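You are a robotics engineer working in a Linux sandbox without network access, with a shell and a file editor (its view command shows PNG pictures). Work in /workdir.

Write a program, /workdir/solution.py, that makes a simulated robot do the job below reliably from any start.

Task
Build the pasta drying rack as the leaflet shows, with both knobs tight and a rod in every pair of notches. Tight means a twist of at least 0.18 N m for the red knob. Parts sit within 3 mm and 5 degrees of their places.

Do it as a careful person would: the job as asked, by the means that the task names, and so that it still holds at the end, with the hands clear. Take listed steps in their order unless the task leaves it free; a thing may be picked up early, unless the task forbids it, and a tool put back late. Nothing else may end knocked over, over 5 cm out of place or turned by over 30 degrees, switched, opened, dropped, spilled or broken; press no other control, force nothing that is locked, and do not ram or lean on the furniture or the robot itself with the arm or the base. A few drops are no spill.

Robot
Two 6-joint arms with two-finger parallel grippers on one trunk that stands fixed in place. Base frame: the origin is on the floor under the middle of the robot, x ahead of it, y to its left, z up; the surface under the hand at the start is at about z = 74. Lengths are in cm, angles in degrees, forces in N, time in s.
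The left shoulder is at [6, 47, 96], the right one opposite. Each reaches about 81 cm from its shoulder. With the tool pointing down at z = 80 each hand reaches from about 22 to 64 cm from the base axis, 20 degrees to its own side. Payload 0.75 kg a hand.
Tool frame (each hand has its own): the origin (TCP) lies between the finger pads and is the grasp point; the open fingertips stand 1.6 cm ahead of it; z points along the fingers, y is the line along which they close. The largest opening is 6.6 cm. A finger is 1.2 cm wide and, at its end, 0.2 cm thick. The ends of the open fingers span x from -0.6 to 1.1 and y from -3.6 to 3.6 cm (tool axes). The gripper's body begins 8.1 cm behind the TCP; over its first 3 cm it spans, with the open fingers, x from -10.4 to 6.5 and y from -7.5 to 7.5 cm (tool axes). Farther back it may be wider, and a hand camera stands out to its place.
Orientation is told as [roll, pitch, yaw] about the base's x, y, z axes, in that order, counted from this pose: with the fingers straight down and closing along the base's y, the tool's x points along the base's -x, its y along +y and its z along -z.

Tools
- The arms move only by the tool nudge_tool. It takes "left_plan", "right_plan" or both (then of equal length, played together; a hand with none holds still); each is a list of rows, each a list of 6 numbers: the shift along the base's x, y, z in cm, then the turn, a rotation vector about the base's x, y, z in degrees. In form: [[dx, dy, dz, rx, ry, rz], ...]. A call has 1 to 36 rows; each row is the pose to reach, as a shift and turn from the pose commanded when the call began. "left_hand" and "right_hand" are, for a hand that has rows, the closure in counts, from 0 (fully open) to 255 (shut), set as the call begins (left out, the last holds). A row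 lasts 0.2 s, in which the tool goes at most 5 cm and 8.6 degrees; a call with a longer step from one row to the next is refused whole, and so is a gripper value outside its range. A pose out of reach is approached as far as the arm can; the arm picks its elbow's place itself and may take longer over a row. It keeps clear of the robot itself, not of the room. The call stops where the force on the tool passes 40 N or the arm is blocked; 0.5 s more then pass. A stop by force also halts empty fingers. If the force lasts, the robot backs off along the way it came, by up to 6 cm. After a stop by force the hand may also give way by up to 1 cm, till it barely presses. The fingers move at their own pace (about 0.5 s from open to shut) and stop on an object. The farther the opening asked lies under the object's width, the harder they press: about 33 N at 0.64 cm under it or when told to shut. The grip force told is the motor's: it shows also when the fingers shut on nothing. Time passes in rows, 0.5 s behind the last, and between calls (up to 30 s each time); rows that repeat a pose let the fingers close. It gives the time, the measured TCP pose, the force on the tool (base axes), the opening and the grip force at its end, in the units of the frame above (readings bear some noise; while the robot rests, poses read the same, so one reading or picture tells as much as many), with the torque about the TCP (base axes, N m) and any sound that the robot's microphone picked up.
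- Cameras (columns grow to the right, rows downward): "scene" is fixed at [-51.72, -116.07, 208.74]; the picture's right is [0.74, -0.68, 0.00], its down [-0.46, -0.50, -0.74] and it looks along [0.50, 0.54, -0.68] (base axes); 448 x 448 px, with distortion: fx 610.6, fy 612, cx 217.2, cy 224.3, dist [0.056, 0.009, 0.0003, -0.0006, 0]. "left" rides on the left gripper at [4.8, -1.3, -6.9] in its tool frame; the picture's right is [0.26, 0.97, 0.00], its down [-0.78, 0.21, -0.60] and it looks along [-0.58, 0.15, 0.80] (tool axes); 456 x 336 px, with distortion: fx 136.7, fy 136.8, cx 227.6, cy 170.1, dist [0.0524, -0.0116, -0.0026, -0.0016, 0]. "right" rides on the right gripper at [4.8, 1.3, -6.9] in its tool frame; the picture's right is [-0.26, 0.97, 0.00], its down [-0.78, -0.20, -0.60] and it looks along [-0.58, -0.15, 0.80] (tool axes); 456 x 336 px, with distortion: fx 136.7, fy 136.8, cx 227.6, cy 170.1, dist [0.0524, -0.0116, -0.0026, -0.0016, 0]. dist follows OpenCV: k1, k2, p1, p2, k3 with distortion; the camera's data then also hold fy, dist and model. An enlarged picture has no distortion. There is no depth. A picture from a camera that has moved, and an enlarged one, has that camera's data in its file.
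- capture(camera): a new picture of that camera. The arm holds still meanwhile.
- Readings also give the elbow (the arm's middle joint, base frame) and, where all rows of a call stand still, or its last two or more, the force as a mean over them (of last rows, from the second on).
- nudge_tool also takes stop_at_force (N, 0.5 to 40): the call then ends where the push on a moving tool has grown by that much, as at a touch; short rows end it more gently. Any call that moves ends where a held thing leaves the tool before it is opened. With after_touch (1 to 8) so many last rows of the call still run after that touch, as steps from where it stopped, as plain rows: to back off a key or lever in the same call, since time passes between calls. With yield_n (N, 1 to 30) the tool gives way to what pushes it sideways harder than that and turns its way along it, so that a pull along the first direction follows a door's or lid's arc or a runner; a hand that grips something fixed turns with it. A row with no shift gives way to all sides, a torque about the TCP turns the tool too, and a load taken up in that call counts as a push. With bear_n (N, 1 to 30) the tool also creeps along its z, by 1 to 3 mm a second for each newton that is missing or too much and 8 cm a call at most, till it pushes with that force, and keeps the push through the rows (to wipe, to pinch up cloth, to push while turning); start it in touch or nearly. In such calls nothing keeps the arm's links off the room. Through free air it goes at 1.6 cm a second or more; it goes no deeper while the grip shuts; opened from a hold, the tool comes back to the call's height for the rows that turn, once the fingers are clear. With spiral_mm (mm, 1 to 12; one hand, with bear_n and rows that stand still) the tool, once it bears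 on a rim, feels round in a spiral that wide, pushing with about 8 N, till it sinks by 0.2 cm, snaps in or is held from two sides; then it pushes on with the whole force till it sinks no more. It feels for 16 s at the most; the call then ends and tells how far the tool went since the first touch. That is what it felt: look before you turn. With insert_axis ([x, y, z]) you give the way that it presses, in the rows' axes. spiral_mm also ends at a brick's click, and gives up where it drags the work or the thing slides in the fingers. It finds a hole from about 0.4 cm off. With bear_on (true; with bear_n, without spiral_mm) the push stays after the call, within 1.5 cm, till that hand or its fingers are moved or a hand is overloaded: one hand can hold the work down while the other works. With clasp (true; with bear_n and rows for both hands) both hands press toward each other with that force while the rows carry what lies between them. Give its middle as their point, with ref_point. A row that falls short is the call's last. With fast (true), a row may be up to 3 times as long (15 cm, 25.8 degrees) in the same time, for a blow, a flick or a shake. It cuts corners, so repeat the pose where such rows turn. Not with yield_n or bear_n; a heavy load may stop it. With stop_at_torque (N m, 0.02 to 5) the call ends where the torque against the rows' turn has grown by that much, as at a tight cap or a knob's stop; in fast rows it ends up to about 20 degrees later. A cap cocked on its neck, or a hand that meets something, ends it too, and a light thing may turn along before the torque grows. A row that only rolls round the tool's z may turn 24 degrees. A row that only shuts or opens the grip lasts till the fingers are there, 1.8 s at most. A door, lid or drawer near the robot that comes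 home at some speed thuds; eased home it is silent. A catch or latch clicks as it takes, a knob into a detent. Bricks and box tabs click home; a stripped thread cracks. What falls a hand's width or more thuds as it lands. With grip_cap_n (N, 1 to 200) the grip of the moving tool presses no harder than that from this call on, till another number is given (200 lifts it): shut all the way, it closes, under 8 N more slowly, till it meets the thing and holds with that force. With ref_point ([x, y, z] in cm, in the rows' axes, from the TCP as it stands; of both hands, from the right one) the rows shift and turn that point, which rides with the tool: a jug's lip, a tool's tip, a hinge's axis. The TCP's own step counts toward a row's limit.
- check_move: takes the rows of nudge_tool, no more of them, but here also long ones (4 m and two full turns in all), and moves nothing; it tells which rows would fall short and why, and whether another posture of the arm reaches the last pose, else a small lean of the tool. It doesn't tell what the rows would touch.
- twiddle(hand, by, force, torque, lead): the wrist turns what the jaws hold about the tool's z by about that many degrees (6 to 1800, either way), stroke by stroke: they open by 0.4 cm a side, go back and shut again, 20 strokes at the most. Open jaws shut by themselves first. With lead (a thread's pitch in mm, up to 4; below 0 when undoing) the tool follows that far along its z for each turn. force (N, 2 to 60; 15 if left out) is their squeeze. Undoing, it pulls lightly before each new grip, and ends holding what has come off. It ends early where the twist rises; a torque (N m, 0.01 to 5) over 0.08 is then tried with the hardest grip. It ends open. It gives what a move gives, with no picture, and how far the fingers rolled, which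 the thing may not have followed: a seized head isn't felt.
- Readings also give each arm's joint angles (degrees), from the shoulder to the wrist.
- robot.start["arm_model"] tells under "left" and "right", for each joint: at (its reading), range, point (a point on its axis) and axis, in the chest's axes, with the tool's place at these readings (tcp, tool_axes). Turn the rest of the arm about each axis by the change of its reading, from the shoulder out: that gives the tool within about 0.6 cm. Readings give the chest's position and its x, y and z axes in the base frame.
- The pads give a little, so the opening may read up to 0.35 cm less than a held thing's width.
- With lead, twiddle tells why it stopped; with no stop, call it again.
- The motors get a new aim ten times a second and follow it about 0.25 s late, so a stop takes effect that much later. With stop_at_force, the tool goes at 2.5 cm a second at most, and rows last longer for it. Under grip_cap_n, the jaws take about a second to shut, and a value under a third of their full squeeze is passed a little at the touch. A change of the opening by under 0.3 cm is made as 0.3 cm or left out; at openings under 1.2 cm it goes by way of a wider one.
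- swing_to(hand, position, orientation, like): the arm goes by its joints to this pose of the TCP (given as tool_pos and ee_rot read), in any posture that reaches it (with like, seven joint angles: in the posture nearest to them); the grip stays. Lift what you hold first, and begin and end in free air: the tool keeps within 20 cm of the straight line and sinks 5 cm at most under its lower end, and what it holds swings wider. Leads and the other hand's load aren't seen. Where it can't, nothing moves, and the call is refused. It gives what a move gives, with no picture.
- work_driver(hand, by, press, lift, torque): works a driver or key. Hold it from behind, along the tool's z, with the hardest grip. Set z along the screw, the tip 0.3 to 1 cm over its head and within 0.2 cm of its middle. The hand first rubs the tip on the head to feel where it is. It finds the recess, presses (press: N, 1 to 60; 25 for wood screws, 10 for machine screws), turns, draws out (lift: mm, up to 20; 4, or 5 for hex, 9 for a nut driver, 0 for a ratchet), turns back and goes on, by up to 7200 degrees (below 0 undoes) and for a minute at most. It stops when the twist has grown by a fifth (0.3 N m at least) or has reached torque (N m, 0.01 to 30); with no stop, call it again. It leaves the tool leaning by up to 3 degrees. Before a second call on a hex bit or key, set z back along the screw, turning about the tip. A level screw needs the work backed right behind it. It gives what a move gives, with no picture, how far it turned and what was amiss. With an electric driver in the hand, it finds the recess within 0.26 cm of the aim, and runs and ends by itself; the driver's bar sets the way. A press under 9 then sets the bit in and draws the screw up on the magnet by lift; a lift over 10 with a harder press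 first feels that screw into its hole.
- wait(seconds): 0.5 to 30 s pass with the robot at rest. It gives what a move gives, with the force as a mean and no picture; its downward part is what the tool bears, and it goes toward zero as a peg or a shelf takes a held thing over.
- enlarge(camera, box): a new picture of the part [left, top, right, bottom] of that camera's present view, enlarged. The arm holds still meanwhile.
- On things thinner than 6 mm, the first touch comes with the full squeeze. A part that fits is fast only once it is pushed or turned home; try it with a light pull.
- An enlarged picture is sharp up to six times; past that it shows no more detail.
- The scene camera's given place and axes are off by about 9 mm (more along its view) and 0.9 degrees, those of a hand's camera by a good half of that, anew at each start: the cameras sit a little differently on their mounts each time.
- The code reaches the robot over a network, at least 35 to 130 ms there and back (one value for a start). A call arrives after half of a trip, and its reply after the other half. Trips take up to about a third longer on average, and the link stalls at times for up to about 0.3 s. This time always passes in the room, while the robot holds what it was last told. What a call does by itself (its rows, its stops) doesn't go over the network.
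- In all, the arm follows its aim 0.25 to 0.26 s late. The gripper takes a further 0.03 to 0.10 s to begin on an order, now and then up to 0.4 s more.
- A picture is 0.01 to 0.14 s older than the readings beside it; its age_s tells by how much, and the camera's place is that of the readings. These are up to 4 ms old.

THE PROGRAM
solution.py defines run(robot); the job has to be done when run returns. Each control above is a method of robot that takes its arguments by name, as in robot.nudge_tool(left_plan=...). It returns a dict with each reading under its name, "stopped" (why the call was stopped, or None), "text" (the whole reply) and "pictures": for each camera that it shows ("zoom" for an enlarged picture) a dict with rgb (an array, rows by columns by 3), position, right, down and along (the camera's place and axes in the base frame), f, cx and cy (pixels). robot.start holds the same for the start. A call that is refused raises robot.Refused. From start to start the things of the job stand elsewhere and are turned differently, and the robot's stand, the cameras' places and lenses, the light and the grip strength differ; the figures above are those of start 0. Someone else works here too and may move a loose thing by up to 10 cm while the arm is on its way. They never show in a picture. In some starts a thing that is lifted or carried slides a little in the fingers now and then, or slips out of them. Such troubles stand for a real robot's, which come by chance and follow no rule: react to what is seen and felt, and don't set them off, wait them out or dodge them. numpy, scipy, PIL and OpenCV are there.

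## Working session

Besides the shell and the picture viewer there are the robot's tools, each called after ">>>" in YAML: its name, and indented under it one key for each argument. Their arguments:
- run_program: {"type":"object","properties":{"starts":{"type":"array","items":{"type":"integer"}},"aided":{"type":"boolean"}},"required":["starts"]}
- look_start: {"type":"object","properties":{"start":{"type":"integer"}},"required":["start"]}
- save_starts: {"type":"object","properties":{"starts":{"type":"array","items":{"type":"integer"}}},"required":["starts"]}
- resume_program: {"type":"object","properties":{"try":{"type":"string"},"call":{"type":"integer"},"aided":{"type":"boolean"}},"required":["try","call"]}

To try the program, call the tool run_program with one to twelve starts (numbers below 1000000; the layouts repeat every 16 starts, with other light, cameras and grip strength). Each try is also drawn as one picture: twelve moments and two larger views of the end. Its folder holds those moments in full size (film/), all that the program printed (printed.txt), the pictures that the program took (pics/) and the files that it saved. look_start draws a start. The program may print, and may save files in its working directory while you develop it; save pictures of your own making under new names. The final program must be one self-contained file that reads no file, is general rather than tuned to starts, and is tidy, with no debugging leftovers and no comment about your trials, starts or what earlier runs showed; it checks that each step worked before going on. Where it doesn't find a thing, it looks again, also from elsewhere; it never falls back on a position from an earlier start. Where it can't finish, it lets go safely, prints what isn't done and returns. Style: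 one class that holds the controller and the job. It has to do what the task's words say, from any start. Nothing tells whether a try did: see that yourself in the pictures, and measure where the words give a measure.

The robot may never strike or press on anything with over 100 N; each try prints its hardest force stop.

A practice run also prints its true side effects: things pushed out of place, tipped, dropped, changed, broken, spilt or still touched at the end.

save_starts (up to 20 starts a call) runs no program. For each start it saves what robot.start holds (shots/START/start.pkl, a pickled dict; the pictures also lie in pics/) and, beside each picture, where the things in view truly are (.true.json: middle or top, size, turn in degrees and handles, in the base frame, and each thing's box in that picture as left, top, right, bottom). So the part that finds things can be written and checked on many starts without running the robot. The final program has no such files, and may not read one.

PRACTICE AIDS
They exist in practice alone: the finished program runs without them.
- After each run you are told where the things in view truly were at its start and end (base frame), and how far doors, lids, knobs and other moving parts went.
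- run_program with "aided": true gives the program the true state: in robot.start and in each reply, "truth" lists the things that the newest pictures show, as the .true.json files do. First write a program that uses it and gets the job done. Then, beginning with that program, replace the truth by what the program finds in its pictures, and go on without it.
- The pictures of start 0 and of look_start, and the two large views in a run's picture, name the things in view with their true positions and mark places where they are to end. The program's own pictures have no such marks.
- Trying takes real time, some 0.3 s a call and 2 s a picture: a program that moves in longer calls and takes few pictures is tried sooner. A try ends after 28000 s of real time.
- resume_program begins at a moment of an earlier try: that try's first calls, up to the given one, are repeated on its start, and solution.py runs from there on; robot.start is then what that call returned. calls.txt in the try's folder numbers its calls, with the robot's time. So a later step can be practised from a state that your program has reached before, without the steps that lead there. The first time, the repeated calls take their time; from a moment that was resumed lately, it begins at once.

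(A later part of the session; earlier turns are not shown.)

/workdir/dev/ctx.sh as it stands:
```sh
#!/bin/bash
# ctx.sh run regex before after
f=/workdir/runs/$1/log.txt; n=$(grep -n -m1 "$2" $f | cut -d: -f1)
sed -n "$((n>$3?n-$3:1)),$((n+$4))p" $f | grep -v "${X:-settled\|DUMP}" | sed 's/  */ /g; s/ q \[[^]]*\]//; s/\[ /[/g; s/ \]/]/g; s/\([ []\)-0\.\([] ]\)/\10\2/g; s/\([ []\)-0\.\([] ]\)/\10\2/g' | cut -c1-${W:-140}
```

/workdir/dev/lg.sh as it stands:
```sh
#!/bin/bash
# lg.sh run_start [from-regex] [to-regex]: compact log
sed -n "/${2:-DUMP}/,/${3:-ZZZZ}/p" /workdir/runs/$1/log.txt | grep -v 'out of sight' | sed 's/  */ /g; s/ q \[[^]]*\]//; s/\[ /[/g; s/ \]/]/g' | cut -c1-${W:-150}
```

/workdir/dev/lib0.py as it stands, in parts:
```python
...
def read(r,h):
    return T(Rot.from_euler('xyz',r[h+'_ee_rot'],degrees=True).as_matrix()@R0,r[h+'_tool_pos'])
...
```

>>> resume_program:
  try: "027_start19"
  call: 234

```text
start 19: the program ran to its end; ended at 931 s after 458 calls; force stops 0; side effects: none; picture: runs/031_start19/film.png
truly, at the start (base frame, cm): rack base middle [57.3, -16.6, 75.5], turned 97.0 degrees; flour tray middle [54.6, -57.6, 74.9], turned 38.0 degrees; square upright middle [56.0, -36.3, 75.3], turned -91.0 degrees; notched bearer middle [33.6, -13.9, 74.9], turned -82.0 degrees; square upright middle [51.1, -41.1, 75.3], turned -92.0 degrees; notched bearer middle [42.8, -18.3, 74.9], turned -88.0 degrees; drying rod middle [49.7, 26.5, 75.6], turned -4.0 degrees; drying rod middle [48.4, 41.4, 74.7], turned -28.0 degrees; drying rod middle [49.3, 20.1, 75.6], turned -4.0 degrees; drying rod middle [49.1, 16.9, 75.6], turned -4.0 degrees; drying rod middle [48.9, 13.7, 75.6], turned -4.0 degrees; drying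 rod middle [48.6, 10.5, 75.6], turned -4.0 degrees; drying rod middle [48.4, 7.3, 75.6], turned -4.0 degrees; drying rod middle [48.2, 4.1, 75.6], turned -4.0 degrees; red knob middle [35.5, -44.0, 75.1], turned 161.0 degrees; red knob middle [36.7, -50.5, 75.1], turned 103.0 degrees
truly, at the end (base frame, cm): rack base middle [42.4, -18.7, 75.5], turned 107.0 degrees; flour tray middle [42.5, -18.7, 77.5], turned -73.0 degrees; square upright middle [38.9, -7.7, 85.4], turned -72.0 degrees; notched bearer middle [38.9, -7.7, 94.5], turned -164.0 degrees; square upright middle [45.8, -29.6, 85.4], turned -72.0 degrees; notched bearer middle [45.8, -29.6, 94.5], turned 16.0 degrees; drying rod middle [48.1, -16.8, 95.0], turned -73.0 degrees; drying rod middle [36.6, -20.5, 95.0], turned -73.0 degrees; drying rod middle [53.4, -15.2, 95.0], turned -73.0 degrees; drying rod middle [31.3, -22.2, 95.0], turned -73.0 degrees; drying rod middle [50.9, -16.4, 95.0], turned -73.0 degrees; drying rod middle [34.0, -21.3, 95.0], turned -73.0 degrees; drying rod middle [45.4, -17.7, 95.0], turned -73.0 degrees; drying rod middle [39.4, -19.7, 95.0], turned -73.0 degrees; red knob middle [38.9, -7.7, 96.5], turned -94.0 degrees; red knob middle [45.8, -29.6, 96.5], turned -150.0 degrees
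500 rod 6 seems not to sit
```

```bash
cd /workdir; ls runs | tail -5; cat runs/031_start19/printed.txt; W=130 dev/lg.sh 031_start19 FILL "FILL rod" | grep "rolled\|regrip\|WRUNG\|THREAD\|FILL\|REPLY\|SETB" | cut -c1-100
```

```text
027_start24
027_start25
027_start26
027_start27
031_start19
500 rod 6 seems not to sit
[234 266s] FILL knob
[253 289s] rolled True 75 twist 0.04 o 2.88 z 97.8
[258 293s] THREAD True [0.06 -0.08 0.55 -0.14 -0.16 -0.22]
[259 296s] rolled True 159 twist 0.08 o 2.88 z 97.79
[261 300s] rolled True -160 twist -0.01 o 4.08 z 97.85
[264 304s] regrip 0.56
[265 308s] rolled True 160 twist 0.01 o 2.88 z 98.06
[267 312s] rolled True -160 twist 0.03 o 3.96 z 98.09
[270 316s] regrip 0.48
[271 320s] rolled True 160 twist 0.03 o 2.88 z 97.77
[273 325s] rolled True -160 twist 0.02 o 4.0 z 97.78
[275 327s] regrip 0.39
[276 331s] rolled True 159 twist 0.07 o 2.88 z 97.8
[278 335s] rolled True -160 twist 0.01 o 4.08 z 97.85
[280 338s] regrip 0.31
[281 341s] rolled True 159 twist 0.07 o 2.88 z 97.83
[283 345s] rolled True -160 twist -0.01 o 4.0 z 97.88
[286 348s] regrip 0.21
[287 352s] rolled True 160 twist 0.06 o 2.88 z 97.66
[289 357s] rolled True -160 twist 0.0 o 3.96 z 97.62
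[291 359s] regrip 0.13
[292 365s] rolled True 159 twist 0.04 o 2.88 z 97.57
[294 370s] rolled True -160 twist 0.03 o 3.96 z 97.6
[296 372s] regrip 0.03
[297 375s] REPLY nudge_tool ['stopped in row 10 (right hand): the torque grew by the amount asked; t
[298 376s] rolled False -59 twist -0.05 o 2.88 z 97.63
[300 378s] rolled True -160 twist -0.02 o 3.96 z 97.65
[303 382s] regrip -0.02
[304 383s] rolled True -157 twist 0.08 o 2.88 z 97.45
[305 384s] rolled True -155 twist 0.19 o 2.88 z 97.44
[306 385s] rolled True -152 twist 0.23 o 2.88 z 97.44
[307 386s] rolled True -149 twist 0.22 o 2.88 z 97.44
[308 387s] rolled True -146 twist 0.17 o 2.88 z 97.44
[309 388s] rolled True -143 twist 0.17 o 2.88 z 97.44
[310 389s] rolled True -140 twist 0.21 o 2.88 z 97.44
[311 390s] rolled True -138 twist 0.29 o 2.88 z 97.44
[312 391s] rolled True -135 twist 0.3 o 2.88 z 97.43
[313 392s] rolled True -131 twist 0.22 o 2.88 z 97.44
[314 393s] rolled True -129 twist 0.23 o 2.88 z 97.44
[314 393s] WRUNG 0.24 friction 0.06
[317 395s] FILLED knob 1 0.05 [-0.02 0.02 -0.04 -0.31 0.25 168.82]
[317 395s] FILL knob
[334 423s] rolled True 103 twist 0.03 o 2.88 z 97.78
[339 428s] THREAD True [0.04 0.06 0.56 0.02 -0.41 0.11]
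[340 429s] rolled True 160 twist 0.03 o 2.88 z 97.8
[342 435s] rolled True -160 twist -0.01 o 4.08 z 97.96
[345 438s] regrip 0.56
[346 442s] rolled True 160 twist 0.02 o 2.88 z 97.97
[348 446s] rolled True -159 twist -0.01 o 4.0 z 97.89
[350 448s] regrip 0.48
[351 452s] rolled True 159 twist 0.02 o 2.88 z 98.02
[353 456s] rolled True -160 twist 0.05 o 4.0 z 98.08
[356 460s] regrip 0.4
[357 463s] rolled True 160 twist 0.01 o 2.88 z 97.63
[359 468s] rolled True -160 twist -0.01 o 4.08 z 97.55
[364 473s] regrip 0.3
[365 477s] rolled True 159 twist 0.04 o 2.88 z 97.66
[367 481s] rolled True -160 twist -0.02 o 4.0 z 97.66
[370 484s] regrip 0.23
[371 487s] rolled True 159 twist -0.0 o 2.88 z 97.78
[373 492s] rolled True -159 twist 0.03 o 3.96 z 97.73
[377 496s] regrip 0.16
[378 500s] rolled True 159 twist 0.03 o 2.88 z 97.81
[380 504s] rolled True -160 twist 0.03 o 4.0 z 97.85
[384 508s] regrip 0.07
[385 512s] REPLY nudge_tool ['stopped in row 13 (right hand): the torque grew by the amount asked; t
[386 512s] rolled False -23 twist -0.03 o 2.88 z 97.39
[388 516s] rolled True -160 twist -0.0 o 4.08 z 97.26
[390 518s] regrip 0.01
[391 519s] rolled True -158 twist 0.04 o 2.88 z 97.3
[392 520s] rolled True -156 twist 0.24 o 2.88 z 97.3
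[393 521s] rolled True -153 twist 0.2 o 2.88 z 97.31
[394 522s] rolled True -149 twist 0.18 o 2.88 z 97.31
[394 522s] WRUNG 0.22 friction 0.02
[397 525s] FILLED knob 2 0.04 [-0.02 0.02 -0.02 0.91 0.09 -164.76]
[397 525s] FILL rod
[432 574s] FILLED rod 5 0.35 [0.06 0.09 0.19 -0.64 -0.21 -0.86]
[432 574s] FILL rod
[464 618s] FILLED rod 4 0.24 [0. -0.07 0.03 -0.96 -0.31 -0.04]
[464 618s] FILL rod
[526 703s] FILL rod
[561 750s] FILLED rod 2 0.20 [0. -0.07 0.01 -0.83 -0.26 -0.04]
[561 750s] FILL rod
[594 790s] FILLED rod 8 0.26 [-0.06 0.12 0.03 -0.77 -0.24 -0.43]
[594 790s] FILL rod
[626 830s] FILLED rod 1 0.31 [0. -0.06 -0.12 -0.9 -0.28 0.]
[626 830s] FILL rod
[656 872s] FILLED rod 3 0.15 [-0. 0.02 -0. -0.71 -0.22 -0.13]
[656 872s] FILL rod
[687 920s] FILLED rod 7 0.36 [0. -0.08 -0.1 -1.18 -0.37 0.04]
```

View /workdir/runs/031_start19/film.png

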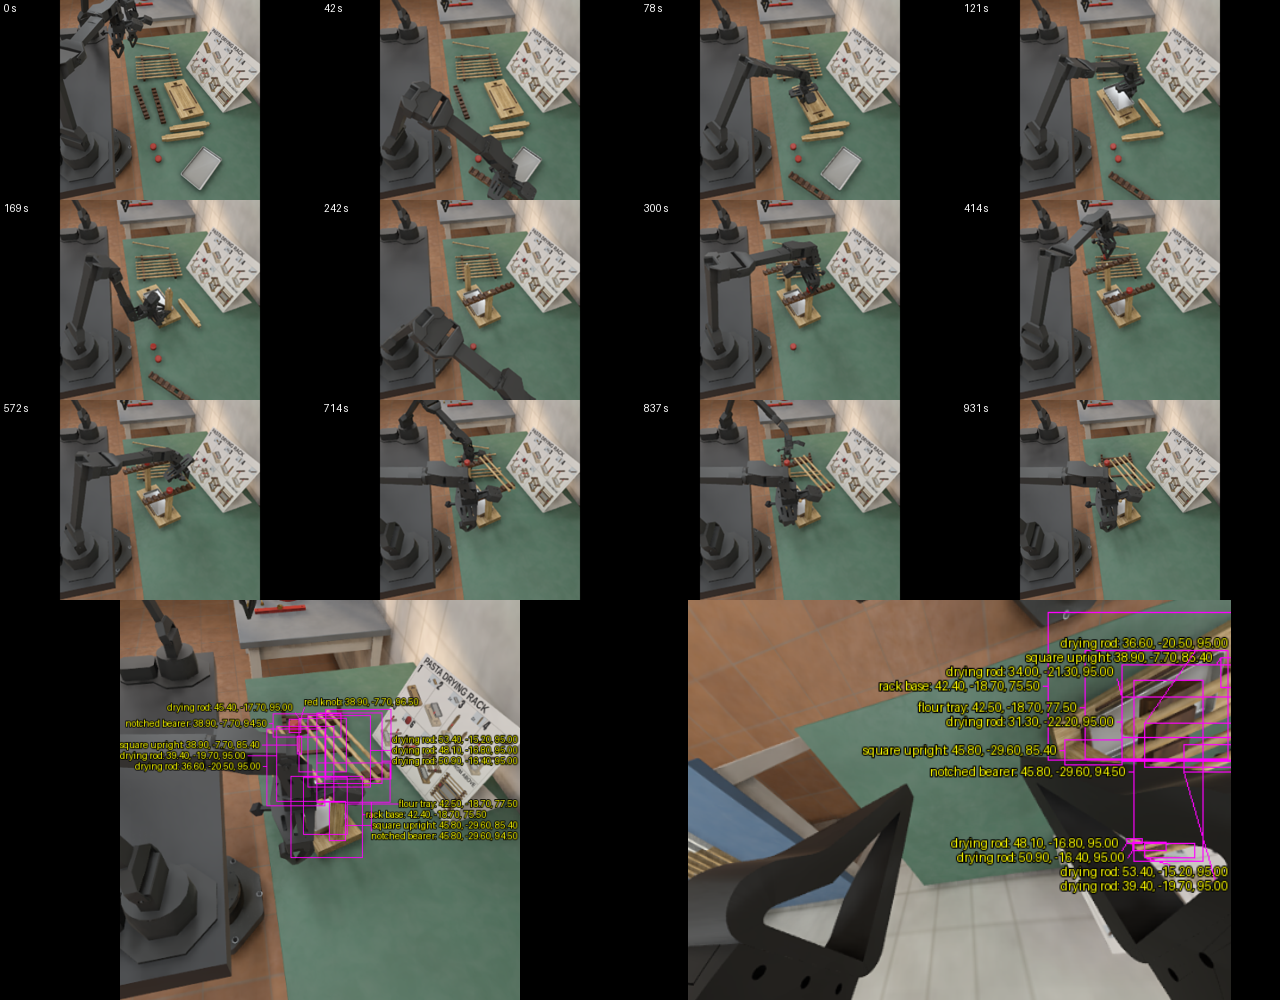

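```bash
cd /workdir; sed -n '294,299p' runs/031_start19/calls.txt | cut -c1-200; cat > solution.py <<'EOF'
import numpy as np
from scipy.spatial.transform import Rotation as R
def run(robot):
    f=open('log.txt','w'); r=robot.start
    def axis(r): return -R.from_euler('xyz',r['right_ee_rot'],degrees=True).as_matrix()[:,2]
    z=axis(r)
    def rep(tag,r):
        k=[t for t in r.get('truth',[]) if 'knob' in str(t.get('name',t))]
        print(tag,r['time'],r['right_joint angles'][-1],'tw',round(-z@r['right_moment'],3),'o',r['right_opening'],'g',r['right_grip_force'],[(t.get('turn'),t.get('middle')) for t in k] or str(r.get('truth'))[:300],r['stopped'],file=f,flush=True)
    def roll(d,hold=0,**k):
        n=int(abs(d)/12)+1
        rows=[[0,0,0,*(z*d*(i+1)/n)] for i in range(n)]
        r=robot.nudge_tool(right_plan=rows+rows[-1:]*hold,**k); rep(d,r); return r
    print(str(r.get('truth'))[:1500],file=f)
    roll(55)
    for i in range(34): roll(4,3)
    for i in range(3): rep('wait',robot.wait(seconds=1))
    rep('open',robot.nudge_tool(right_plan=[[0]*6],right_hand=100))
    roll(-100)
    rep('shut',robot.nudge_tool(right_plan=[[0]*6],right_hand=255))
    for i in range(8): roll(2,3)
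    roll(24); roll(24)
EOF
```

```text
294 369.5 s nudge_tool
295 369.6 s enlarge
296 372.1 s nudge_tool
297 374.7 s nudge_tool
298 375.5 s swing_to
299 376.5 s nudge_tool
```

>>> resume_program:
  try: "031_start19"
  call: 296
  aided: true

```text
start 19: the program ran to its end; ended at 443 s after 51 calls; force stops 0; side effects: rack knob1 is still touched; picture: runs/032_start19/film.png
truly, at the start (base frame, cm): rack base middle [57.3, -16.6, 75.5], turned 97.0 degrees; flour tray middle [54.6, -57.6, 74.9], turned 38.0 degrees; square upright middle [56.0, -36.3, 75.3], turned -91.0 degrees; notched bearer middle [33.6, -13.9, 74.9], turned -82.0 degrees; square upright middle [51.1, -41.1, 75.3], turned -92.0 degrees; notched bearer middle [42.8, -18.3, 74.9], turned -88.0 degrees; drying rod middle [49.7, 26.5, 75.6], turned -4.0 degrees; drying rod middle [48.4, 41.4, 74.7], turned -28.0 degrees; drying rod middle [49.3, 20.1, 75.6], turned -4.0 degrees; drying rod middle [49.1, 16.9, 75.6], turned -4.0 degrees; drying rod middle [48.9, 13.7, 75.6], turned -4.0 degrees; drying rod middle [48.6, 10.5, 75.6], turned -4.0 degrees; drying rod middle [48.4, 7.3, 75.6], turned -4.0 degrees; drying rod middle [48.2, 4.1, 75.6], turned -4.0 degrees; red knob middle [35.5, -44.0, 75.1], turned 161.0 degrees; red knob middle [36.7, -50.5, 75.1], turned 103.0 degrees
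truly, at the end (base frame, cm): rack base middle [42.4, -18.7, 75.5], turned 107.0 degrees; flour tray middle [42.5, -18.7, 77.5], turned -72.0 degrees; square upright middle [38.9, -7.7, 85.4], turned -73.0 degrees; notched bearer middle [38.9, -7.7, 94.5], turned -163.0 degrees; square upright middle [46.2, -29.1, 85.5], turned -72.0 degrees; notched bearer middle [46.5, -28.6, 94.6], turned 16.0 degrees; drying rod middle [49.7, 26.5, 75.6], turned -4.0 degrees; drying rod middle [48.4, 41.4, 74.7], turned -28.0 degrees; drying rod middle [49.3, 20.1, 75.6], turned -4.0 degrees; drying rod middle [49.1, 16.9, 75.6], turned -4.0 degrees; drying rod middle [48.9, 13.7, 75.6], turned -4.0 degrees; drying rod middle [48.6, 10.5, 75.6], turned -4.0 degrees; drying rod middle [48.4, 7.3, 75.6], turned -4.0 degrees; drying rod middle [48.2, 4.1, 75.6], turned -4.0 degrees; red knob middle [35.5, -44.0, 75.1], turned 161.0 degrees; red knob middle [46.6, -28.5, 96.6], turned -152.0 degrees
```

```bash
cd /workdir; cut -c1-220 runs/032_start19/log.txt
```

```text
[{'name': 'rack base', 'centre': [42.4, -18.7, 75.5], 'size': [28.0, 13.0, 3.1], 'yaw': 107.0, 'tilt': 0, 'foot_top_z': [74.0, 77.1]}, {'name': 'flour tray', 'centre': [42.5, -18.7, 77.5], 'size': [18.0, 10.0, 1.8], 'yaw
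55 373.6 -104.9 tw 0.072 o 2.88 g 25.8 [(None, None), (None, None)] None
4 375.0 -100.7 tw 0.008 o 2.88 g 25.8 [(None, None), (None, None)] None
4 376.4 -96.9 tw 0.038 o 2.88 g 25.5 [(None, None), (None, None)] None
4 377.8 -92.5 tw 0.03 o 2.88 g 25.9 [(None, None), (None, None)] None
4 379.1 -88.6 tw 0.021 o 2.88 g 26.0 [(None, None), (None, None)] None
4 380.5 -84.7 tw 0.024 o 2.88 g 26.1 [(None, None), (None, None)] None
4 381.9 -80.7 tw 0.03 o 2.88 g 26.0 [(None, None), (None, None)] None
4 383.2 -77.0 tw 0.058 o 2.88 g 25.8 [(None, None), (None, None)] None
4 384.6 -72.9 tw 0.064 o 2.88 g 25.8 [(None, None), (None, None)] None
4 386.0 -69.0 tw 0.132 o 2.88 g 25.6 [(None, None), (None, None)] None
4 387.3 -65.5 tw 0.16 o 2.88 g 25.6 [(None, None), (None, None)] None
4 388.7 -61.6 tw 0.172 o 2.88 g 25.9 [(None, None), (None, None)] None
4 390.1 -57.6 tw 0.182 o 2.88 g 25.6 [(None, None), (None, None)] None
4 391.4 -53.3 tw 0.169 o 2.88 g 26.2 [(None, None), (None, None)] None
4 392.8 -50.0 tw 0.203 o 2.88 g 26.3 [(None, None), (None, None)] None
4 394.2 -46.2 tw 0.24 o 2.88 g 25.4 [(None, None), (None, None)] None
4 395.5 -41.4 tw 0.183 o 2.88 g 26.2 [(None, None), (None, None)] None
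4 396.9 -38.0 tw 0.248 o 2.88 g 26.5 [(None, None), (None, None)] None
4 398.3 -33.9 tw 0.238 o 2.88 g 25.6 [(None, None), (None, None)] None
4 399.6 -29.9 tw 0.199 o 2.88 g 25.6 [(None, None), (None, None)] None
4 401.0 -25.3 tw 0.074 o 2.84 g 25.6 [(None, None), (None, None)] None
4 402.4 -21.6 tw 0.182 o 2.8 g 25.7 [(None, None), (None, None)] None
4 403.7 -18.0 tw 0.197 o 2.8 g 25.9 [(None, None), (None, None)] None
4 405.1 -12.8 tw 0.014 o 1.72 g 25.8 [(None, None), (None, None)] None
4 406.6 -8.9 tw 0.043 o 0.0 g 20.3 [(None, None), (None, None)] stopped in row 4 (right hand): the held thing left the tool; the commanded pose is now the measured one
4 408.0 -5.2 tw 0.028 o 0.0 g 20.6 [(None, None), (None, None)] None
4 409.3 -1.4 tw 0.024 o 0.0 g 20.0 [(None, None), (None, None)] None
4 410.7 2.4 tw 0.045 o 0.0 g 20.1 [(None, None), (None, None)] None
4 412.1 6.7 tw 0.03 o 0.0 g 19.9 [(None, None), (None, None)] None
4 413.4 10.6 tw 0.036 o 0.0 g 20.4 [(None, None), (None, None)] None
4 414.8 14.5 tw 0.01 o 0.0 g 20.2 [(None, None), (None, None)] None
4 416.2 18.2 tw 0.046 o 0.0 g 21.0 [(None, None), (None, None)] None
4 417.5 22.7 tw 0.015 o 0.0 g 20.3 [(None, None), (None, None)] None
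4 418.9 26.3 tw 0.057 o 0.0 g 20.6 [(None, None), (None, None)] None
4 420.3 30.4 tw 0.03 o 0.0 g 20.0 [(None, None), (None, None)] None
wait 421.9 30.4 tw 0.012 o 0.0 g 20.3 [(None, None), (None, None)] None
wait 423.4 30.4 tw 0.041 o 0.0 g 20.4 [(None, None), (None, None)] None
wait 425.0 30.4 tw 0.032 o 0.0 g 20.9 [(None, None), (None, None)] None
open 425.9 30.4 tw 0.041 o 3.92 g 0.1 [(None, None), (None, None)] None
-100 428.3 -67.9 tw -0.013 o 4.0 g 0.0 [(None, None), (None, None)] None
shut 429.3 -68.3 tw -0.048 o 2.88 g 26.2 [(None, None), (None, None)] None
2 430.6 -67.0 tw 0.036 o 2.88 g 26.2 [(None, None), (None, None)] None
2 432.0 -65.9 tw 0.202 o 2.88 g 25.9 [(None, None), (None, None)] None
2 433.4 -63.5 tw 0.177 o 2.88 g 26.0 [(None, None), (None, None)] None
2 434.7 -61.3 tw 0.141 o 2.84 g 26.0 [(None, None), (None, None)] None
2 436.1 -59.5 tw 0.209 o 2.84 g 26.4 [(None, None), (None, None)] None
2 437.5 -57.8 tw 0.215 o 2.84 g 25.8 [(None, None), (None, None)] None
2 438.8 -56.0 tw 0.243 o 2.84 g 26.0 [(None, None), (None, None)] None
2 440.2 -54.0 tw 0.244 o 2.84 g 26.3 [(None, None), (None, None)] None
24 442.0 -28.8 tw 0.004 o 0.0 g 20.1 [(None, None), (None, None)] stopped in row 3 (right hand): the held thing left the tool; the commanded pose is now the measured one
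24 443.3 -5.6 tw 0.014 o 0.0 g 20.6 [(None, None), (None, None)] None
```

```bash
cd /workdir; sed -i "s/\[(t.get('turn'),t.get('middle')) for t in k\]/[(t.get('yaw'),t.get('centre')) for t in k if t['centre'][2]>90]+[t['yaw'] for t in r['truth'] if 'bearer' in t['name']]/; s/for i in range(34): roll(4,3)/roll(20)\n    for i in range(12): roll(4,3)/; s/    for i in range(3): rep('wait'.*//; s/    roll(24); roll(24)//" solution.py; cat solution.py | tail -12
```

```text
        rows=[[0,0,0,*(z*d*(i+1)/n)] for i in range(n)]
        r=robot.nudge_tool(right_plan=rows+rows[-1:]*hold,**k); rep(d,r); return r
    print(str(r.get('truth'))[:1500],file=f)
    roll(55)
    roll(20)
    for i in range(12): roll(4,3)

    rep('open',robot.nudge_tool(right_plan=[[0]*6],right_hand=100))
    roll(-100)
    rep('shut',robot.nudge_tool(right_plan=[[0]*6],right_hand=255))
    for i in range(8): roll(2,3)
```

>>> resume_program:
  try: "031_start19"
  call: 296
  aided: true

```text
start 19: the program ran to its end; ended at 406 s after 25 calls; force stops 0; side effects: rack knob1 is still touched; picture: runs/033_start19/film.png
truly, at the start (base frame, cm): rack base middle [57.3, -16.6, 75.5], turned 97.0 degrees; flour tray middle [54.6, -57.6, 74.9], turned 38.0 degrees; square upright middle [56.0, -36.3, 75.3], turned -91.0 degrees; notched bearer middle [33.6, -13.9, 74.9], turned -82.0 degrees; square upright middle [51.1, -41.1, 75.3], turned -92.0 degrees; notched bearer middle [42.8, -18.3, 74.9], turned -88.0 degrees; drying rod middle [49.7, 26.5, 75.6], turned -4.0 degrees; drying rod middle [48.4, 41.4, 74.7], turned -28.0 degrees; drying rod middle [49.3, 20.1, 75.6], turned -4.0 degrees; drying rod middle [49.1, 16.9, 75.6], turned -4.0 degrees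; drying rod middle [48.9, 13.7, 75.6], turned -4.0 degrees; drying rod middle [48.6, 10.5, 75.6], turned -4.0 degrees; drying rod middle [48.4, 7.3, 75.6], turned -4.0 degrees; drying rod middle [48.2, 4.1, 75.6], turned -4.0 degrees; red knob middle [35.5, -44.0, 75.1], turned 161.0 degrees; red knob middle [36.7, -50.5, 75.1], turned 103.0 degrees
truly, at the end (base frame, cm): rack base middle [42.4, -18.7, 75.5], turned 107.0 degrees; flour tray middle [42.5, -18.7, 77.5], turned -73.0 degrees; square upright middle [38.9, -7.7, 85.4], turned -74.0 degrees; notched bearer middle [38.9, -7.7, 94.5], turned -164.0 degrees; square upright middle [45.8, -29.6, 85.4], turned -75.0 degrees; notched bearer middle [45.8, -29.6, 94.5], turned 14.0 degrees; drying rod middle [49.7, 26.5, 75.6], turned -4.0 degrees; drying rod middle [48.4, 41.4, 74.7], turned -28.0 degrees; drying rod middle [49.3, 20.1, 75.6], turned -4.0 degrees; drying rod middle [49.1, 16.9, 75.6], turned -4.0 degrees; drying rod middle [48.9, 13.7, 75.6], turned -4.0 degrees; drying rod middle [48.6, 10.5, 75.6], turned -4.0 degrees; drying rod middle [48.4, 7.3, 75.6], turned -4.0 degrees; drying rod middle [48.2, 4.1, 75.6], turned -4.0 degrees; red knob middle [35.5, -44.0, 75.1], turned 161.0 degrees; red knob middle [45.8, -29.6, 96.5], turned -153.0 degrees
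```

```bash
cd /workdir; cut -c1-220 runs/033_start19/log.txt | tail -n +2; head -1 runs/033_start19/log.txt | grep -o "{'name': 'red knob[^}]*}"
```

```text
55 373.6 -105.2 tw 0.079 o 2.88 g 25.8 [(-109.0, [45.6, -29.7, 96.6]), -164.0, 15.0] None
20 374.6 -85.0 tw 0.032 o 2.88 g 25.7 [(-129.0, [45.6, -29.8, 96.7]), -164.0, 15.0] None
4 376.0 -80.9 tw 0.081 o 2.88 g 26.3 [(-133.0, [45.6, -29.8, 96.7]), -164.0, 15.0] None
4 377.4 -76.9 tw 0.058 o 2.88 g 26.1 [(-137.0, [45.5, -29.8, 96.7]), -164.0, 15.0] None
4 378.7 -73.1 tw 0.043 o 2.88 g 26.2 [(-141.0, [45.6, -29.8, 96.7]), -164.0, 14.0] None
4 380.1 -69.4 tw 0.123 o 2.88 g 25.9 [(-144.0, [45.6, -29.8, 96.7]), -164.0, 14.0] None
4 381.5 -65.5 tw 0.194 o 2.88 g 26.4 [(-147.0, [45.6, -29.8, 96.7]), -164.0, 14.0] None
4 382.8 -61.5 tw 0.191 o 2.88 g 25.7 [(-148.0, [45.6, -29.8, 96.7]), -164.0, 14.0] None
4 384.2 -57.7 tw 0.171 o 2.88 g 25.7 [(-149.0, [45.6, -29.7, 96.7]), -164.0, 14.0] None
4 385.6 -53.5 tw 0.183 o 2.88 g 26.2 [(-151.0, [45.5, -29.7, 96.7]), -164.0, 14.0] None
4 386.9 -49.9 tw 0.239 o 2.88 g 25.6 [(-151.0, [45.5, -29.7, 96.7]), -164.0, 14.0] None
4 388.3 -45.7 tw 0.203 o 2.88 g 25.8 [(-151.0, [45.5, -29.7, 96.7]), -164.0, 14.0] None
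4 389.7 -42.0 tw 0.198 o 2.88 g 26.5 [(-151.0, [45.5, -29.7, 96.7]), -164.0, 14.0] None
4 391.1 -37.9 tw 0.243 o 2.88 g 26.1 [(-151.0, [45.6, -29.6, 96.7]), -164.0, 14.0] None
open 392.0 -36.6 tw 0.036 o 3.96 g 0.0 [(-149.0, [45.7, -29.7, 96.5]), -164.0, 16.0] None
-100 394.4 -136.3 tw 0.036 o 3.96 g 0.1 [(-149.0, [45.8, -29.6, 96.5]), -164.0, 16.0] None
shut 395.4 -136.3 tw -0.006 o 2.88 g 26.0 [(-149.0, [45.8, -29.6, 96.5]), -164.0, 16.0] None
2 396.7 -134.9 tw 0.039 o 2.88 g 26.1 [(-151.0, [45.8, -29.6, 96.5]), -164.0, 15.0] None
2 398.1 -134.0 tw 0.238 o 2.88 g 26.0 [(-152.0, [45.8, -29.6, 96.5]), -164.0, 14.0] None
2 399.5 -132.3 tw 0.254 o 2.88 g 25.5 [(-153.0, [45.8, -29.6, 96.5]), -164.0, 14.0] None
2 400.8 -130.1 tw 0.196 o 2.88 g 25.9 [(-153.0, [45.8, -29.6, 96.5]), -164.0, 14.0] None
2 402.3 -128.1 tw 0.235 o 2.88 g 25.6 [(-153.0, [45.8, -29.6, 96.5]), -164.0, 14.0] None
2 403.6 -126.2 tw 0.233 o 2.88 g 25.6 [(-153.0, [45.8, -29.6, 96.5]), -164.0, 14.0] None
2 405.0 -124.4 tw 0.254 o 2.88 g 25.7 [(-153.0, [45.8, -29.6, 96.5]), -164.0, 14.0] None
2 406.4 -122.3 tw 0.28 o 2.88 g 25.7 [(-153.0, [45.8, -29.6, 96.5]), -164.0, 14.0] None
```

```bash
cd /workdir; python3 - <<'EOF'
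t=open('solution.py').read()
i=t.index('    print(str(r.get')
t=t[:i]+'''    def hand(c): rep(f'hand{c}',robot.nudge_tool(right_plan=[[0]*6],right_hand=c))
    def regrip(d,dz=0):
        hand(100); n=int(abs(d)/20)+1
        robot.nudge_tool(right_plan=[[0,0,0,*(z*d*(i+1)/n)] for i in range(n)])
        if dz: robot.nudge_tool(right_plan=[[0,0,dz,0,0,0]])
        hand(255)
    roll(75); regrip(-40)
    for i in range(8): roll(4,1)
    regrip(-32)
    for i in range(3): roll(4,1)
    print('one row',file=f)
    for i in range(2):
        regrip(-20); rep('row',robot.nudge_tool(right_plan=[[0,0,0,*(z*20)]]))
    print('fast',file=f)
    for i in range(2):
        regrip(-25); rep('row',robot.nudge_tool(right_plan=[[0,0,0,*(z*25)]],fast=True))
    print('deeper',file=f)
    for i in range(2):
        regrip(-20,-0.2); rep('row',robot.nudge_tool(right_plan=[[0,0,0,*(z*20)]]))
    print('twiddle',file=f)
    regrip(-20)
    r=robot.twiddle(hand='right',by=60,force=60,torque=0.4); print(r['text'][:600].replace('\\n',' | '),file=f); hand(100)
'''
open('solution.py','w').write(t)
EOF
```

```text
(no output)
```

>>> resume_program:
  try: "031_start19"
  call: 296
  aided: true

```text
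start 19: the program ran to its end; ended at 427 s after 49 calls; force stops 0; side effects: none; picture: runs/034_start19/film.png
truly, at the start (base frame, cm): rack base middle [57.3, -16.6, 75.5], turned 97.0 degrees; flour tray middle [54.6, -57.6, 74.9], turned 38.0 degrees; square upright middle [56.0, -36.3, 75.3], turned -91.0 degrees; notched bearer middle [33.6, -13.9, 74.9], turned -82.0 degrees; square upright middle [51.1, -41.1, 75.3], turned -92.0 degrees; notched bearer middle [42.8, -18.3, 74.9], turned -88.0 degrees; drying rod middle [49.7, 26.5, 75.6], turned -4.0 degrees; drying rod middle [48.4, 41.4, 74.7], turned -28.0 degrees; drying rod middle [49.3, 20.1, 75.6], turned -4.0 degrees; drying rod middle [49.1, 16.9, 75.6], turned -4.0 degrees; drying rod middle [48.9, 13.7, 75.6], turned -4.0 degrees; drying rod middle [48.6, 10.5, 75.6], turned -4.0 degrees; drying rod middle [48.4, 7.3, 75.6], turned -4.0 degrees; drying rod middle [48.2, 4.1, 75.6], turned -4.0 degrees; red knob middle [35.5, -44.0, 75.1], turned 161.0 degrees; red knob middle [36.7, -50.5, 75.1], turned 103.0 degrees
truly, at the end (base frame, cm): rack base middle [42.4, -18.7, 75.5], turned 107.0 degrees; flour tray middle [42.5, -18.7, 77.5], turned -73.0 degrees; square upright middle [38.9, -7.7, 85.4], turned -74.0 degrees; notched bearer middle [38.9, -7.7, 94.5], turned -164.0 degrees; square upright middle [45.8, -29.6, 85.4], turned -73.0 degrees; notched bearer middle [45.8, -29.7, 94.5], turned 15.0 degrees; drying rod middle [49.7, 26.5, 75.6], turned -4.0 degrees; drying rod middle [48.4, 41.4, 74.7], turned -28.0 degrees; drying rod middle [49.3, 20.1, 75.6], turned -4.0 degrees; drying rod middle [49.1, 16.9, 75.6], turned -4.0 degrees; drying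 rod middle [48.9, 13.7, 75.6], turned -4.0 degrees; drying rod middle [48.6, 10.5, 75.6], turned -4.0 degrees; drying rod middle [48.4, 7.3, 75.6], turned -4.0 degrees; drying rod middle [48.2, 4.1, 75.6], turned -4.0 degrees; red knob middle [35.5, -44.0, 75.1], turned 161.0 degrees; red knob middle [45.8, -29.6, 96.5], turned -156.0 degrees
```

```bash
cd /workdir; cut -c1-620 runs/034_start19/log.txt
```

```text
75 374.0 -84.6 tw 0.074 o 2.88 g 25.8 [(-130.0, [45.5, -29.8, 96.7]), -164.0, 15.0] None
hand100 375.4 -84.6 tw -0.033 o 4.0 g 0.0 [(-129.0, [45.7, -29.7, 96.5]), -164.0, 16.0] None
hand255 377.6 -124.3 tw 0.016 o 2.88 g 25.9 [(-129.0, [45.8, -29.6, 96.5]), -164.0, 16.0] None
4 378.6 -120.7 tw 0.066 o 2.88 g 25.8 [(-132.0, [45.8, -29.6, 96.5]), -164.0, 14.0] None
4 379.5 -117.0 tw 0.068 o 2.88 g 25.7 [(-136.0, [45.8, -29.7, 96.5]), -164.0, 14.0] None
4 380.5 -113.2 tw 0.101 o 2.88 g 26.3 [(-140.0, [45.8, -29.7, 96.5]), -164.0, 14.0] None
4 381.5 -109.4 tw 0.115 o 2.88 g 26.0 [(-144.0, [45.8, -29.7, 96.5]), -164.0, 14.0] None
4 382.4 -105.7 tw 0.187 o 2.88 g 26.3 [(-147.0, [45.8, -29.7, 96.5]), -164.0, 14.0] None
4 383.4 -102.1 tw 0.22 o 2.88 g 26.3 [(-151.0, [45.7, -29.7, 96.5]), -164.0, 14.0] None
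4 384.4 -98.6 tw 0.322 o 2.88 g 25.9 [(-154.0, [45.7, -29.7, 96.5]), -164.0, 14.0] None
4 385.3 -94.1 tw 0.243 o 2.88 g 26.6 [(-155.0, [45.6, -29.8, 96.5]), -164.0, 14.0] None
hand100 386.3 -92.4 tw 0.006 o 4.0 g 0.0 [(-153.0, [45.9, -29.6, 96.5]), -164.0, 16.0] None
hand255 388.2 -124.3 tw -0.031 o 2.84 g 25.9 [(-153.0, [45.8, -29.6, 96.5]), -164.0, 16.0] None
4 389.2 -122.2 tw 0.22 o 2.84 g 26.5 [(-155.0, [45.8, -29.6, 96.5]), -164.0, 14.0] None
4 390.2 -118.8 tw 0.32 o 2.84 g 25.6 [(-155.0, [45.8, -29.6, 96.5]), -164.0, 14.0] None
4 391.1 -114.0 tw 0.245 o 2.84 g 25.7 [(-156.0, [45.8, -29.6, 96.5]), -164.0, 14.0] None
one row
hand100 391.9 -112.5 tw 0.022 o 4.04 g 0.0 [(-154.0, [45.7, -29.6, 96.5]), -164.0, 16.0] None
hand255 393.8 -132.5 tw -0.016 o 2.88 g 25.8 [(-154.0, [45.9, -29.5, 96.5]), -164.0, 16.0] None
row 394.6 -114.3 tw 0.247 o 2.84 g 26.1 [(-156.0, [45.8, -29.6, 96.5]), -164.0, 14.0] None
hand100 395.6 -112.4 tw 0.023 o 4.04 g 0.1 [(-155.0, [45.8, -29.7, 96.5]), -164.0, 15.0] None
hand255 397.5 -132.6 tw -0.03 o 2.88 g 26.0 [(-155.0, [45.8, -29.6, 96.5]), -164.0, 15.0] None
row 398.3 -113.9 tw 0.174 o 2.92 g 25.4 [(-156.0, [45.8, -29.7, 96.5]), -164.0, 14.0] None
fast
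hand100 399.2 -112.4 tw -0.007 o 4.0 g 0.0 [(-155.0, [45.8, -29.6, 96.5]), -164.0, 14.0] None
hand255 401.2 -137.5 tw 0.021 o 2.88 g 26.4 [(-155.0, [45.8, -29.6, 96.5]), -164.0, 15.0] None
row 401.9 -113.9 tw 0.175 o 2.92 g 26.0 [(-156.0, [45.8, -29.7, 96.5]), -164.0, 14.0] None
hand100 403.3 -112.3 tw 0.027 o 4.0 g 0.0 [(-156.0, [45.8, -29.6, 96.5]), -164.0, 14.0] None
hand255 405.3 -137.4 tw 0.011 o 2.88 g 25.6 [(-156.0, [45.8, -29.6, 96.5]), -164.0, 14.0] None
row 406.1 -113.5 tw 0.211 o 2.88 g 26.3 [(-157.0, [45.8, -29.7, 96.5]), -164.0, 14.0] None
deeper
hand100 406.9 -112.2 tw 0.027 o 4.0 g 0.2 [(-156.0, [45.8, -29.6, 96.5]), -164.0, 14.0] None
hand255 409.8 -132.6 tw -0.011 o 2.88 g 26.1 [(-156.0, [45.8, -29.6, 96.5]), -164.0, 14.0] None
row 410.6 -113.6 tw 0.012 o 2.88 g 25.5 [(-156.0, [45.5, -29.6, 96.5]), -164.0, 15.0] None
hand100 412.4 -112.6 tw 0.008 o 4.04 g 0.0 [(-156.0, [45.8, -29.6, 96.5]), -164.0, 15.0] None
hand255 415.1 -132.6 tw 0.01 o 2.88 g 26.2 [(-156.0, [45.7, -29.7, 96.5]), -164.0, 15.0] None
row 416.0 -112.8 tw 0.015 o 2.84 g 26.1 [(-156.0, [45.3, -29.5, 96.5]), -164.0, 15.0] None
twiddle
hand100 416.9 -112.2 tw 0.002 o 4.04 g 0.0 [(-156.0, [45.8, -29.7, 96.5]), -164.0, 15.0] None
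hand255 418.9 -132.4 tw -0.059 o 2.88 g 26.2 [(-156.0, [45.8, -29.7, 96.5]), -164.0, 15.0] None
time: 426.5 | left_tool_pos: [32.92, 42.61, 103.57] | left_ee_rot: [1.5, 1.6, 1.1] | left_wrist_force: [-0.8, 0.0, -0.2] | left_mean force: [0.08, -0.08, 0.02] | left_moment: [-0.02, 0.01, -0.02] | left_opening: 6.6 | left_grip_force: 0.1 | left_joint angles: [10.1, -14.8, 0.0, 110.6, -1.2, 86.2, 11.2] | left_elbow: [4.1, 47.3, 126.49] | right_tool_pos: [45.67, -29.63, 97.58] | right_ee_rot: [-0.2, 2.9, 98.2] | right_wrist_force: [0.9, -0.4, -0.3] | right_mean force: [-0.06, 0.18, 0.02] | right_moment: [0.08, 0.0, 0.0] | right_opening: 4.48 | right_grip_force: 0.1 | right_joint angles: [25.0, 16.1, 0.0, 84.7, -2.
hand100 427.4 -72.4 tw 0.023 o 4.08 g 0.1 [(-156.0, [45.8, -29.6, 96.5]), -164.0, 15.0] None
```

```bash
cd /workdir; X='DUMP\|settled' W=150 dev/ctx.sh 031_start19 SETBACK 32 2; grep -A45 "SETBACK" runs/031_start19/log.txt | grep -v "drive\|rating" | head -5 | cut -c1-150;  grep " seat " runs/031_start19/log.txt | sed 's/  */ /g' | cut -c1-140; grep LOWERED runs/031_start19/log.txt | cut -c1-140
```

```text
[479 643s] drive right 36 6.5s at [33.8 5.05 109.36] miss [-0.13 -0.16 0.55 0.04 -0.57 -0.17] F [-2.3, -7.0, -1.6] o 2.56
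[480 643s] v 122 rod 6 OK q=0.85/0.50 n=235 d [0.29 0.02 -0.24 -0.17 0.89 -0.21]
[481 644s] drive right 3 1.3s at [35.82 6.9 108.17] miss [0.16 0.03 0.14 0.11 -0.09 -0.18] F [-3.1, -7.5, -1.4] o 2.56
[482 644s] v 123 rod 6 OK q=0.85/0.50 n=233 d [0 -0.05 0. 0.07 0.14 0.16]
[483 646s] drive right 2 1.4s at [37.97 8.19 107.41] miss [-0.05 0.03 -0.03 0.18 0.12 0.03] F [-3.9, -9.9, -1.2] o 2.56
[484 646s] gripped 0.88
[486 649s] drive left 5 1.4s at [30.9 10.58 94.38] miss [0.05 -0.08 -0.21 0.45 0.37 -0.01] F [2.8, -3.0, -5.8] o 2.64
[489 655s] drive left 38 5.8s at [32.83 42.19 104.15] miss [0.17 0.11 -0.15 0.59 0.05 0.48] F [-0.6, -0.5, -3.4] o 2.64
[490 655s] v 124 rod 6 OK q=0.85/0.50 n=173 d [0.04 -0.21 0.02 -0.33 -0.21 0.26]
[491 659s] drive right 20 4.1s at [52.97 -22.63 99.47] miss [0.06 -0.16 -0.05 0.48 -0.02 0.03] F [8.1, 4.7, -1.2] o 0.88
[492 660s] drive right 1 1.0s at [52.55 -22.91 98.4] miss [0 -0.04 0.09 0.02 -0.17 -0.16] F [8.6, 6.1, -0.2] o 0.88
[493 660s] v 125 rod 6 OK q=0.84/0.50 n=80 d [0.03 0.02 0.02 -0.14 0.17 0.07]
[493 660s] v 125 base 1 OK q=0.86/0.49 n=58 d [0. -0.07 0. -0.08 -0.01 -0.02]
[493 660s] v 125 bearer 1 OK q=0.87/0.56 n=66 d [-0.03 -0.01 -0.01 -0.03 -0.02 -0.05]
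[494 662s] drive right 1 1.5s at [52.95 -22.73 97.3] miss [-0.01 -0.08 -0.02 -0.19 -0.22 -0.25] F [0.3, 0.8, 3.0] o 0.88
[495 662s] v 126 rod 6 OK q=0.85/0.50 n=97 d [-0.06 -0.04 -0.02 -0.02 -0.02 -0.1]
[495 662s] v 126 base 1 OK q=0.86/0.50 n=58 d [0. -0.01 0. -0.02 0 0.01]
[495 662s] v 126 bearer 1 OK q=0.85/0.58 n=81 d [0 -0.01 0.04 -0.03 0.15 0.06]
[496 663s] drive right 1 1.5s at [53.01 -22.9 96.8] miss [-0.03 0.09 -0.03 -0.21 0.2 -0.01] F [0.7, 0.4, 2.9] o 0.88
[497 664s] drive right 1 1.0s at [53.04 -23.06 95.61] miss [-0.06 0.26 -0.04 0.07 0.08 0.71] F [0.7, -0.5, 2.8] o 0.88
[497 664s] pushed 0 [53.04 -23.06 95.61] [0.7, -0.5, 2.8]
[497 664s] LOWERED rod True [0.14 -0.23 0.18 -0.07 -0.08 -0.71] radial [-0.22 -0.16]
[499 667s] drive right 5 1.4s at [50.23 -24.19 100.64] miss [-0.1 0.29 0.12 0.24 -0.01 0.6] F [6.4, 3.2, -0.1] o 1.96
[500 667s] v 127 base 1 OK q=0.85/0.50 n=76 d [-0.02 -0.01 0 -0.01 0.01 0.02]
[500 667s] v 127 tray 1 OK q=0.85/0.50 n=136 d [0.01 0.01 -0.09 0.03 -0.07 -0.21]
[500 667s] v 127 bearer 1 OK q=0.85/0.54 n=85 d [0. 0. -0.01 0. -0.06 0.04]
[500 667s] v 127 rod 6 OK q=0.74/0.50 n=209 d [0.02 0.22 0.29 1.23 -0.36 0.01]
[500 667s] SETBACK RuntimeError('rod 6 seems not to sit') ['assemble', 'fill']
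[501 671s] drive right 22 4.5s at [32.95 -50.17 104.33] miss [0.05 -0.13 -0.33 0.14 0.52 -0.26] F [6.6, 0.2, 1.5] o 1.96
[500 667s] SETBACK RuntimeError('rod 6 seems not to sit') ['assemble', 'fill']
[500 667s] DUMP set500.pkl call 500
[503 674s]   v 128 left OK q=0.85/0.54 n=101 d [-0.    0.    0.01 -0.01 -0.02  0.  ]
[505 676s]   v 129 left OK q=0.84/0.54 n=103 d [ 0.    0.    0.   -0.01 -0.02  0.  ]
[507 678s]   v 130 left OK q=0.78/0.53 n=103 d [-0.    0.    0.01 -0.02 -0.01  0.  ]
[526 703s] seat tray 1 0.17 own [ 0.08 -0.03 -0.12] base [ 0.05 0.07 -0.12 -0.44 -0.05 0.03]
[526 703s] seat upright 2 0.05 own [ 0.04 -0.01 -0.01] base [ 0.03 0.03 -0.01 -0.09 0.02 -1.29]
[526 703s] seat upright 1 0.12 own [0.04 0.09 0.05] base [-0.07 0.07 0.05 -0.44 0.42 -2. ]
[526 703s] seat bearer 1 0.05 own [-0.02 -0. -0.01] base [ 0.04 -0.03 -0.02 0.26 0.11 -1.79]
[526 703s] seat bearer 2 0.08 own [-0.04 0.01 -0.05] base [ 0.16 -0.04 0. 0.14 0.61 -2.49]
[526 703s] seat knob 1 0.03 own [ 0.01 0.01 -0.03] base [ 0.06 -0.03 -0.05 -0.18 -0.16 167.02]
[526 703s] seat knob 2 0.02 own [ 0.01 0.02 -0.01] base [ 0.19 -0.03 -0.01 -0.55 0.81 -167.26]
[526 703s] seat rod 5 0.33 own [-0.08 0.02 0.22] base [-0.13 0.03 0.19 0.29 0.28 -0.1 ]
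[526 703s] seat rod 4 0.21 own [-0.04 -0.1 0.01] base [-0.07 0.04 -0.11 -0.04 -0.31 -0.11]
[526 703s] seat rod 6 0.43 own [ 0.13 -0.28 0.14] base [-0.08 0.14 0.49 1.22 -0.79 -0.12]
[691 928s] seat tray 1 0.18 own [ 0.09 -0.02 -0.12] base [ 0.05 0.08 -0.12 -0.39 0.04 0.03]
[691 928s] seat upright 2 0.04 own [ 0.03 -0.02 -0. ] base [ 0.03 0.02 -0. -0.09 -0.02 -0.55]
[691 928s] seat upright 1 0.11 own [0.04 0.08 0.06] base [-0.07 0.06 0.06 -0.07 0.42 -0.67]
[691 928s] seat bearer 1 0.06 own [-0.02 -0. 0. ] base [ 0.03 -0.02 0. 0.13 0.13 -1.12]
[691 928s] seat bearer 2 0.11 own [-0.02 0.01 -0.04] base [ 0.06 -0.04 0.03 0.01 0.18 -1.68]
[691 928s] seat knob 1 0.06 own [ 0.03 0. -0.05] base [ 0.06 -0.03 -0.05 -0.2 -0.06 167.69]
[691 928s] seat knob 2 0.02 own [-0.01 -0. -0.02] base [ 0.06 -0.04 0.01 -0.42 0.58 -166.45]
[691 928s] seat rod 5 0.23 own [-0.13 0.07 0.1 ] base [-0.08 -0.05 0.05 -0.15 0.28 -0.12]
[691 928s] seat rod 4 0.28 own [-0.03 -0.15 -0.05] base [ 0.01 -0.02 0.01 -0.37 -0.53 -0.12]
[691 928s] seat rod 6 0.37 own [ 0.09 -0.25 0.09] base [-0.08 0.06 0.39 0.49 -0.74 -0.13]
[691 928s] seat rod 2 0.15 own [ 0.05 -0.12 0. ] base [-0.04 0.06 0.04 -0.02 -0.25 -0.13]
[691 928s] seat rod 8 0.24 own [-0.07 0.11 0.09] base [-0.09 0.02 -0.03 0.36 -0.45 -0.13]
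[691 928s] seat rod 1 0.20 own [ 0. -0.09 -0.11] base [ 0.08 0.03 0.03 0.13 -0.3 -0.13]
[691 928s] seat rod 3 0.10 own [-0.03 -0.01 0.02] base [-0.03 0.02 0.06 0.25 -0.22 -0.13]
[691 928s] seat rod 7 0.22 own [ 0.05 -0.12 -0.1 ] base [ 0.08 0.06 0.11 0.14 -0.29 -0.13]
[429 572s] LOWERED rod True [ 0.03  0.04  0.29  0.08 -0.02 -0.04] radial [ 0.04 -0.02]
[461 615s] LOWERED rod True [ 0.01 -0.04  0.16 -0.1   0.09  0.05] radial [-0.04 -0.  ]
[497 664s] LOWERED rod True [ 0.14 -0.23  0.18 -0.07 -0.08 -0.71] radial [-0.22 -0.16]
[558 748s] LOWERED rod True [ 0.05  0.    0.21  0.19 -0.29 -0.2 ] radial [-0.01 -0.05]
[591 788s] LOWERED rod True [-0.02  0.19  0.32  0.58 -0.18  0.33] radial [0.19 0.03]
[623 827s] LOWERED rod True [-0.06 -0.06  0.12  0.05  0.21 -0.05] radial [-0.05  0.07]
[653 870s] LOWERED rod True [ 0.04 -0.01  0.23 -0.16 -0.16 -0.11] radial [-0.02 -0.03]
[684 918s] LOWERED rod True [ 0.03 -0.02  0.33 -0.07 -0.08 -0.04] radial [-0.03 -0.03]
```

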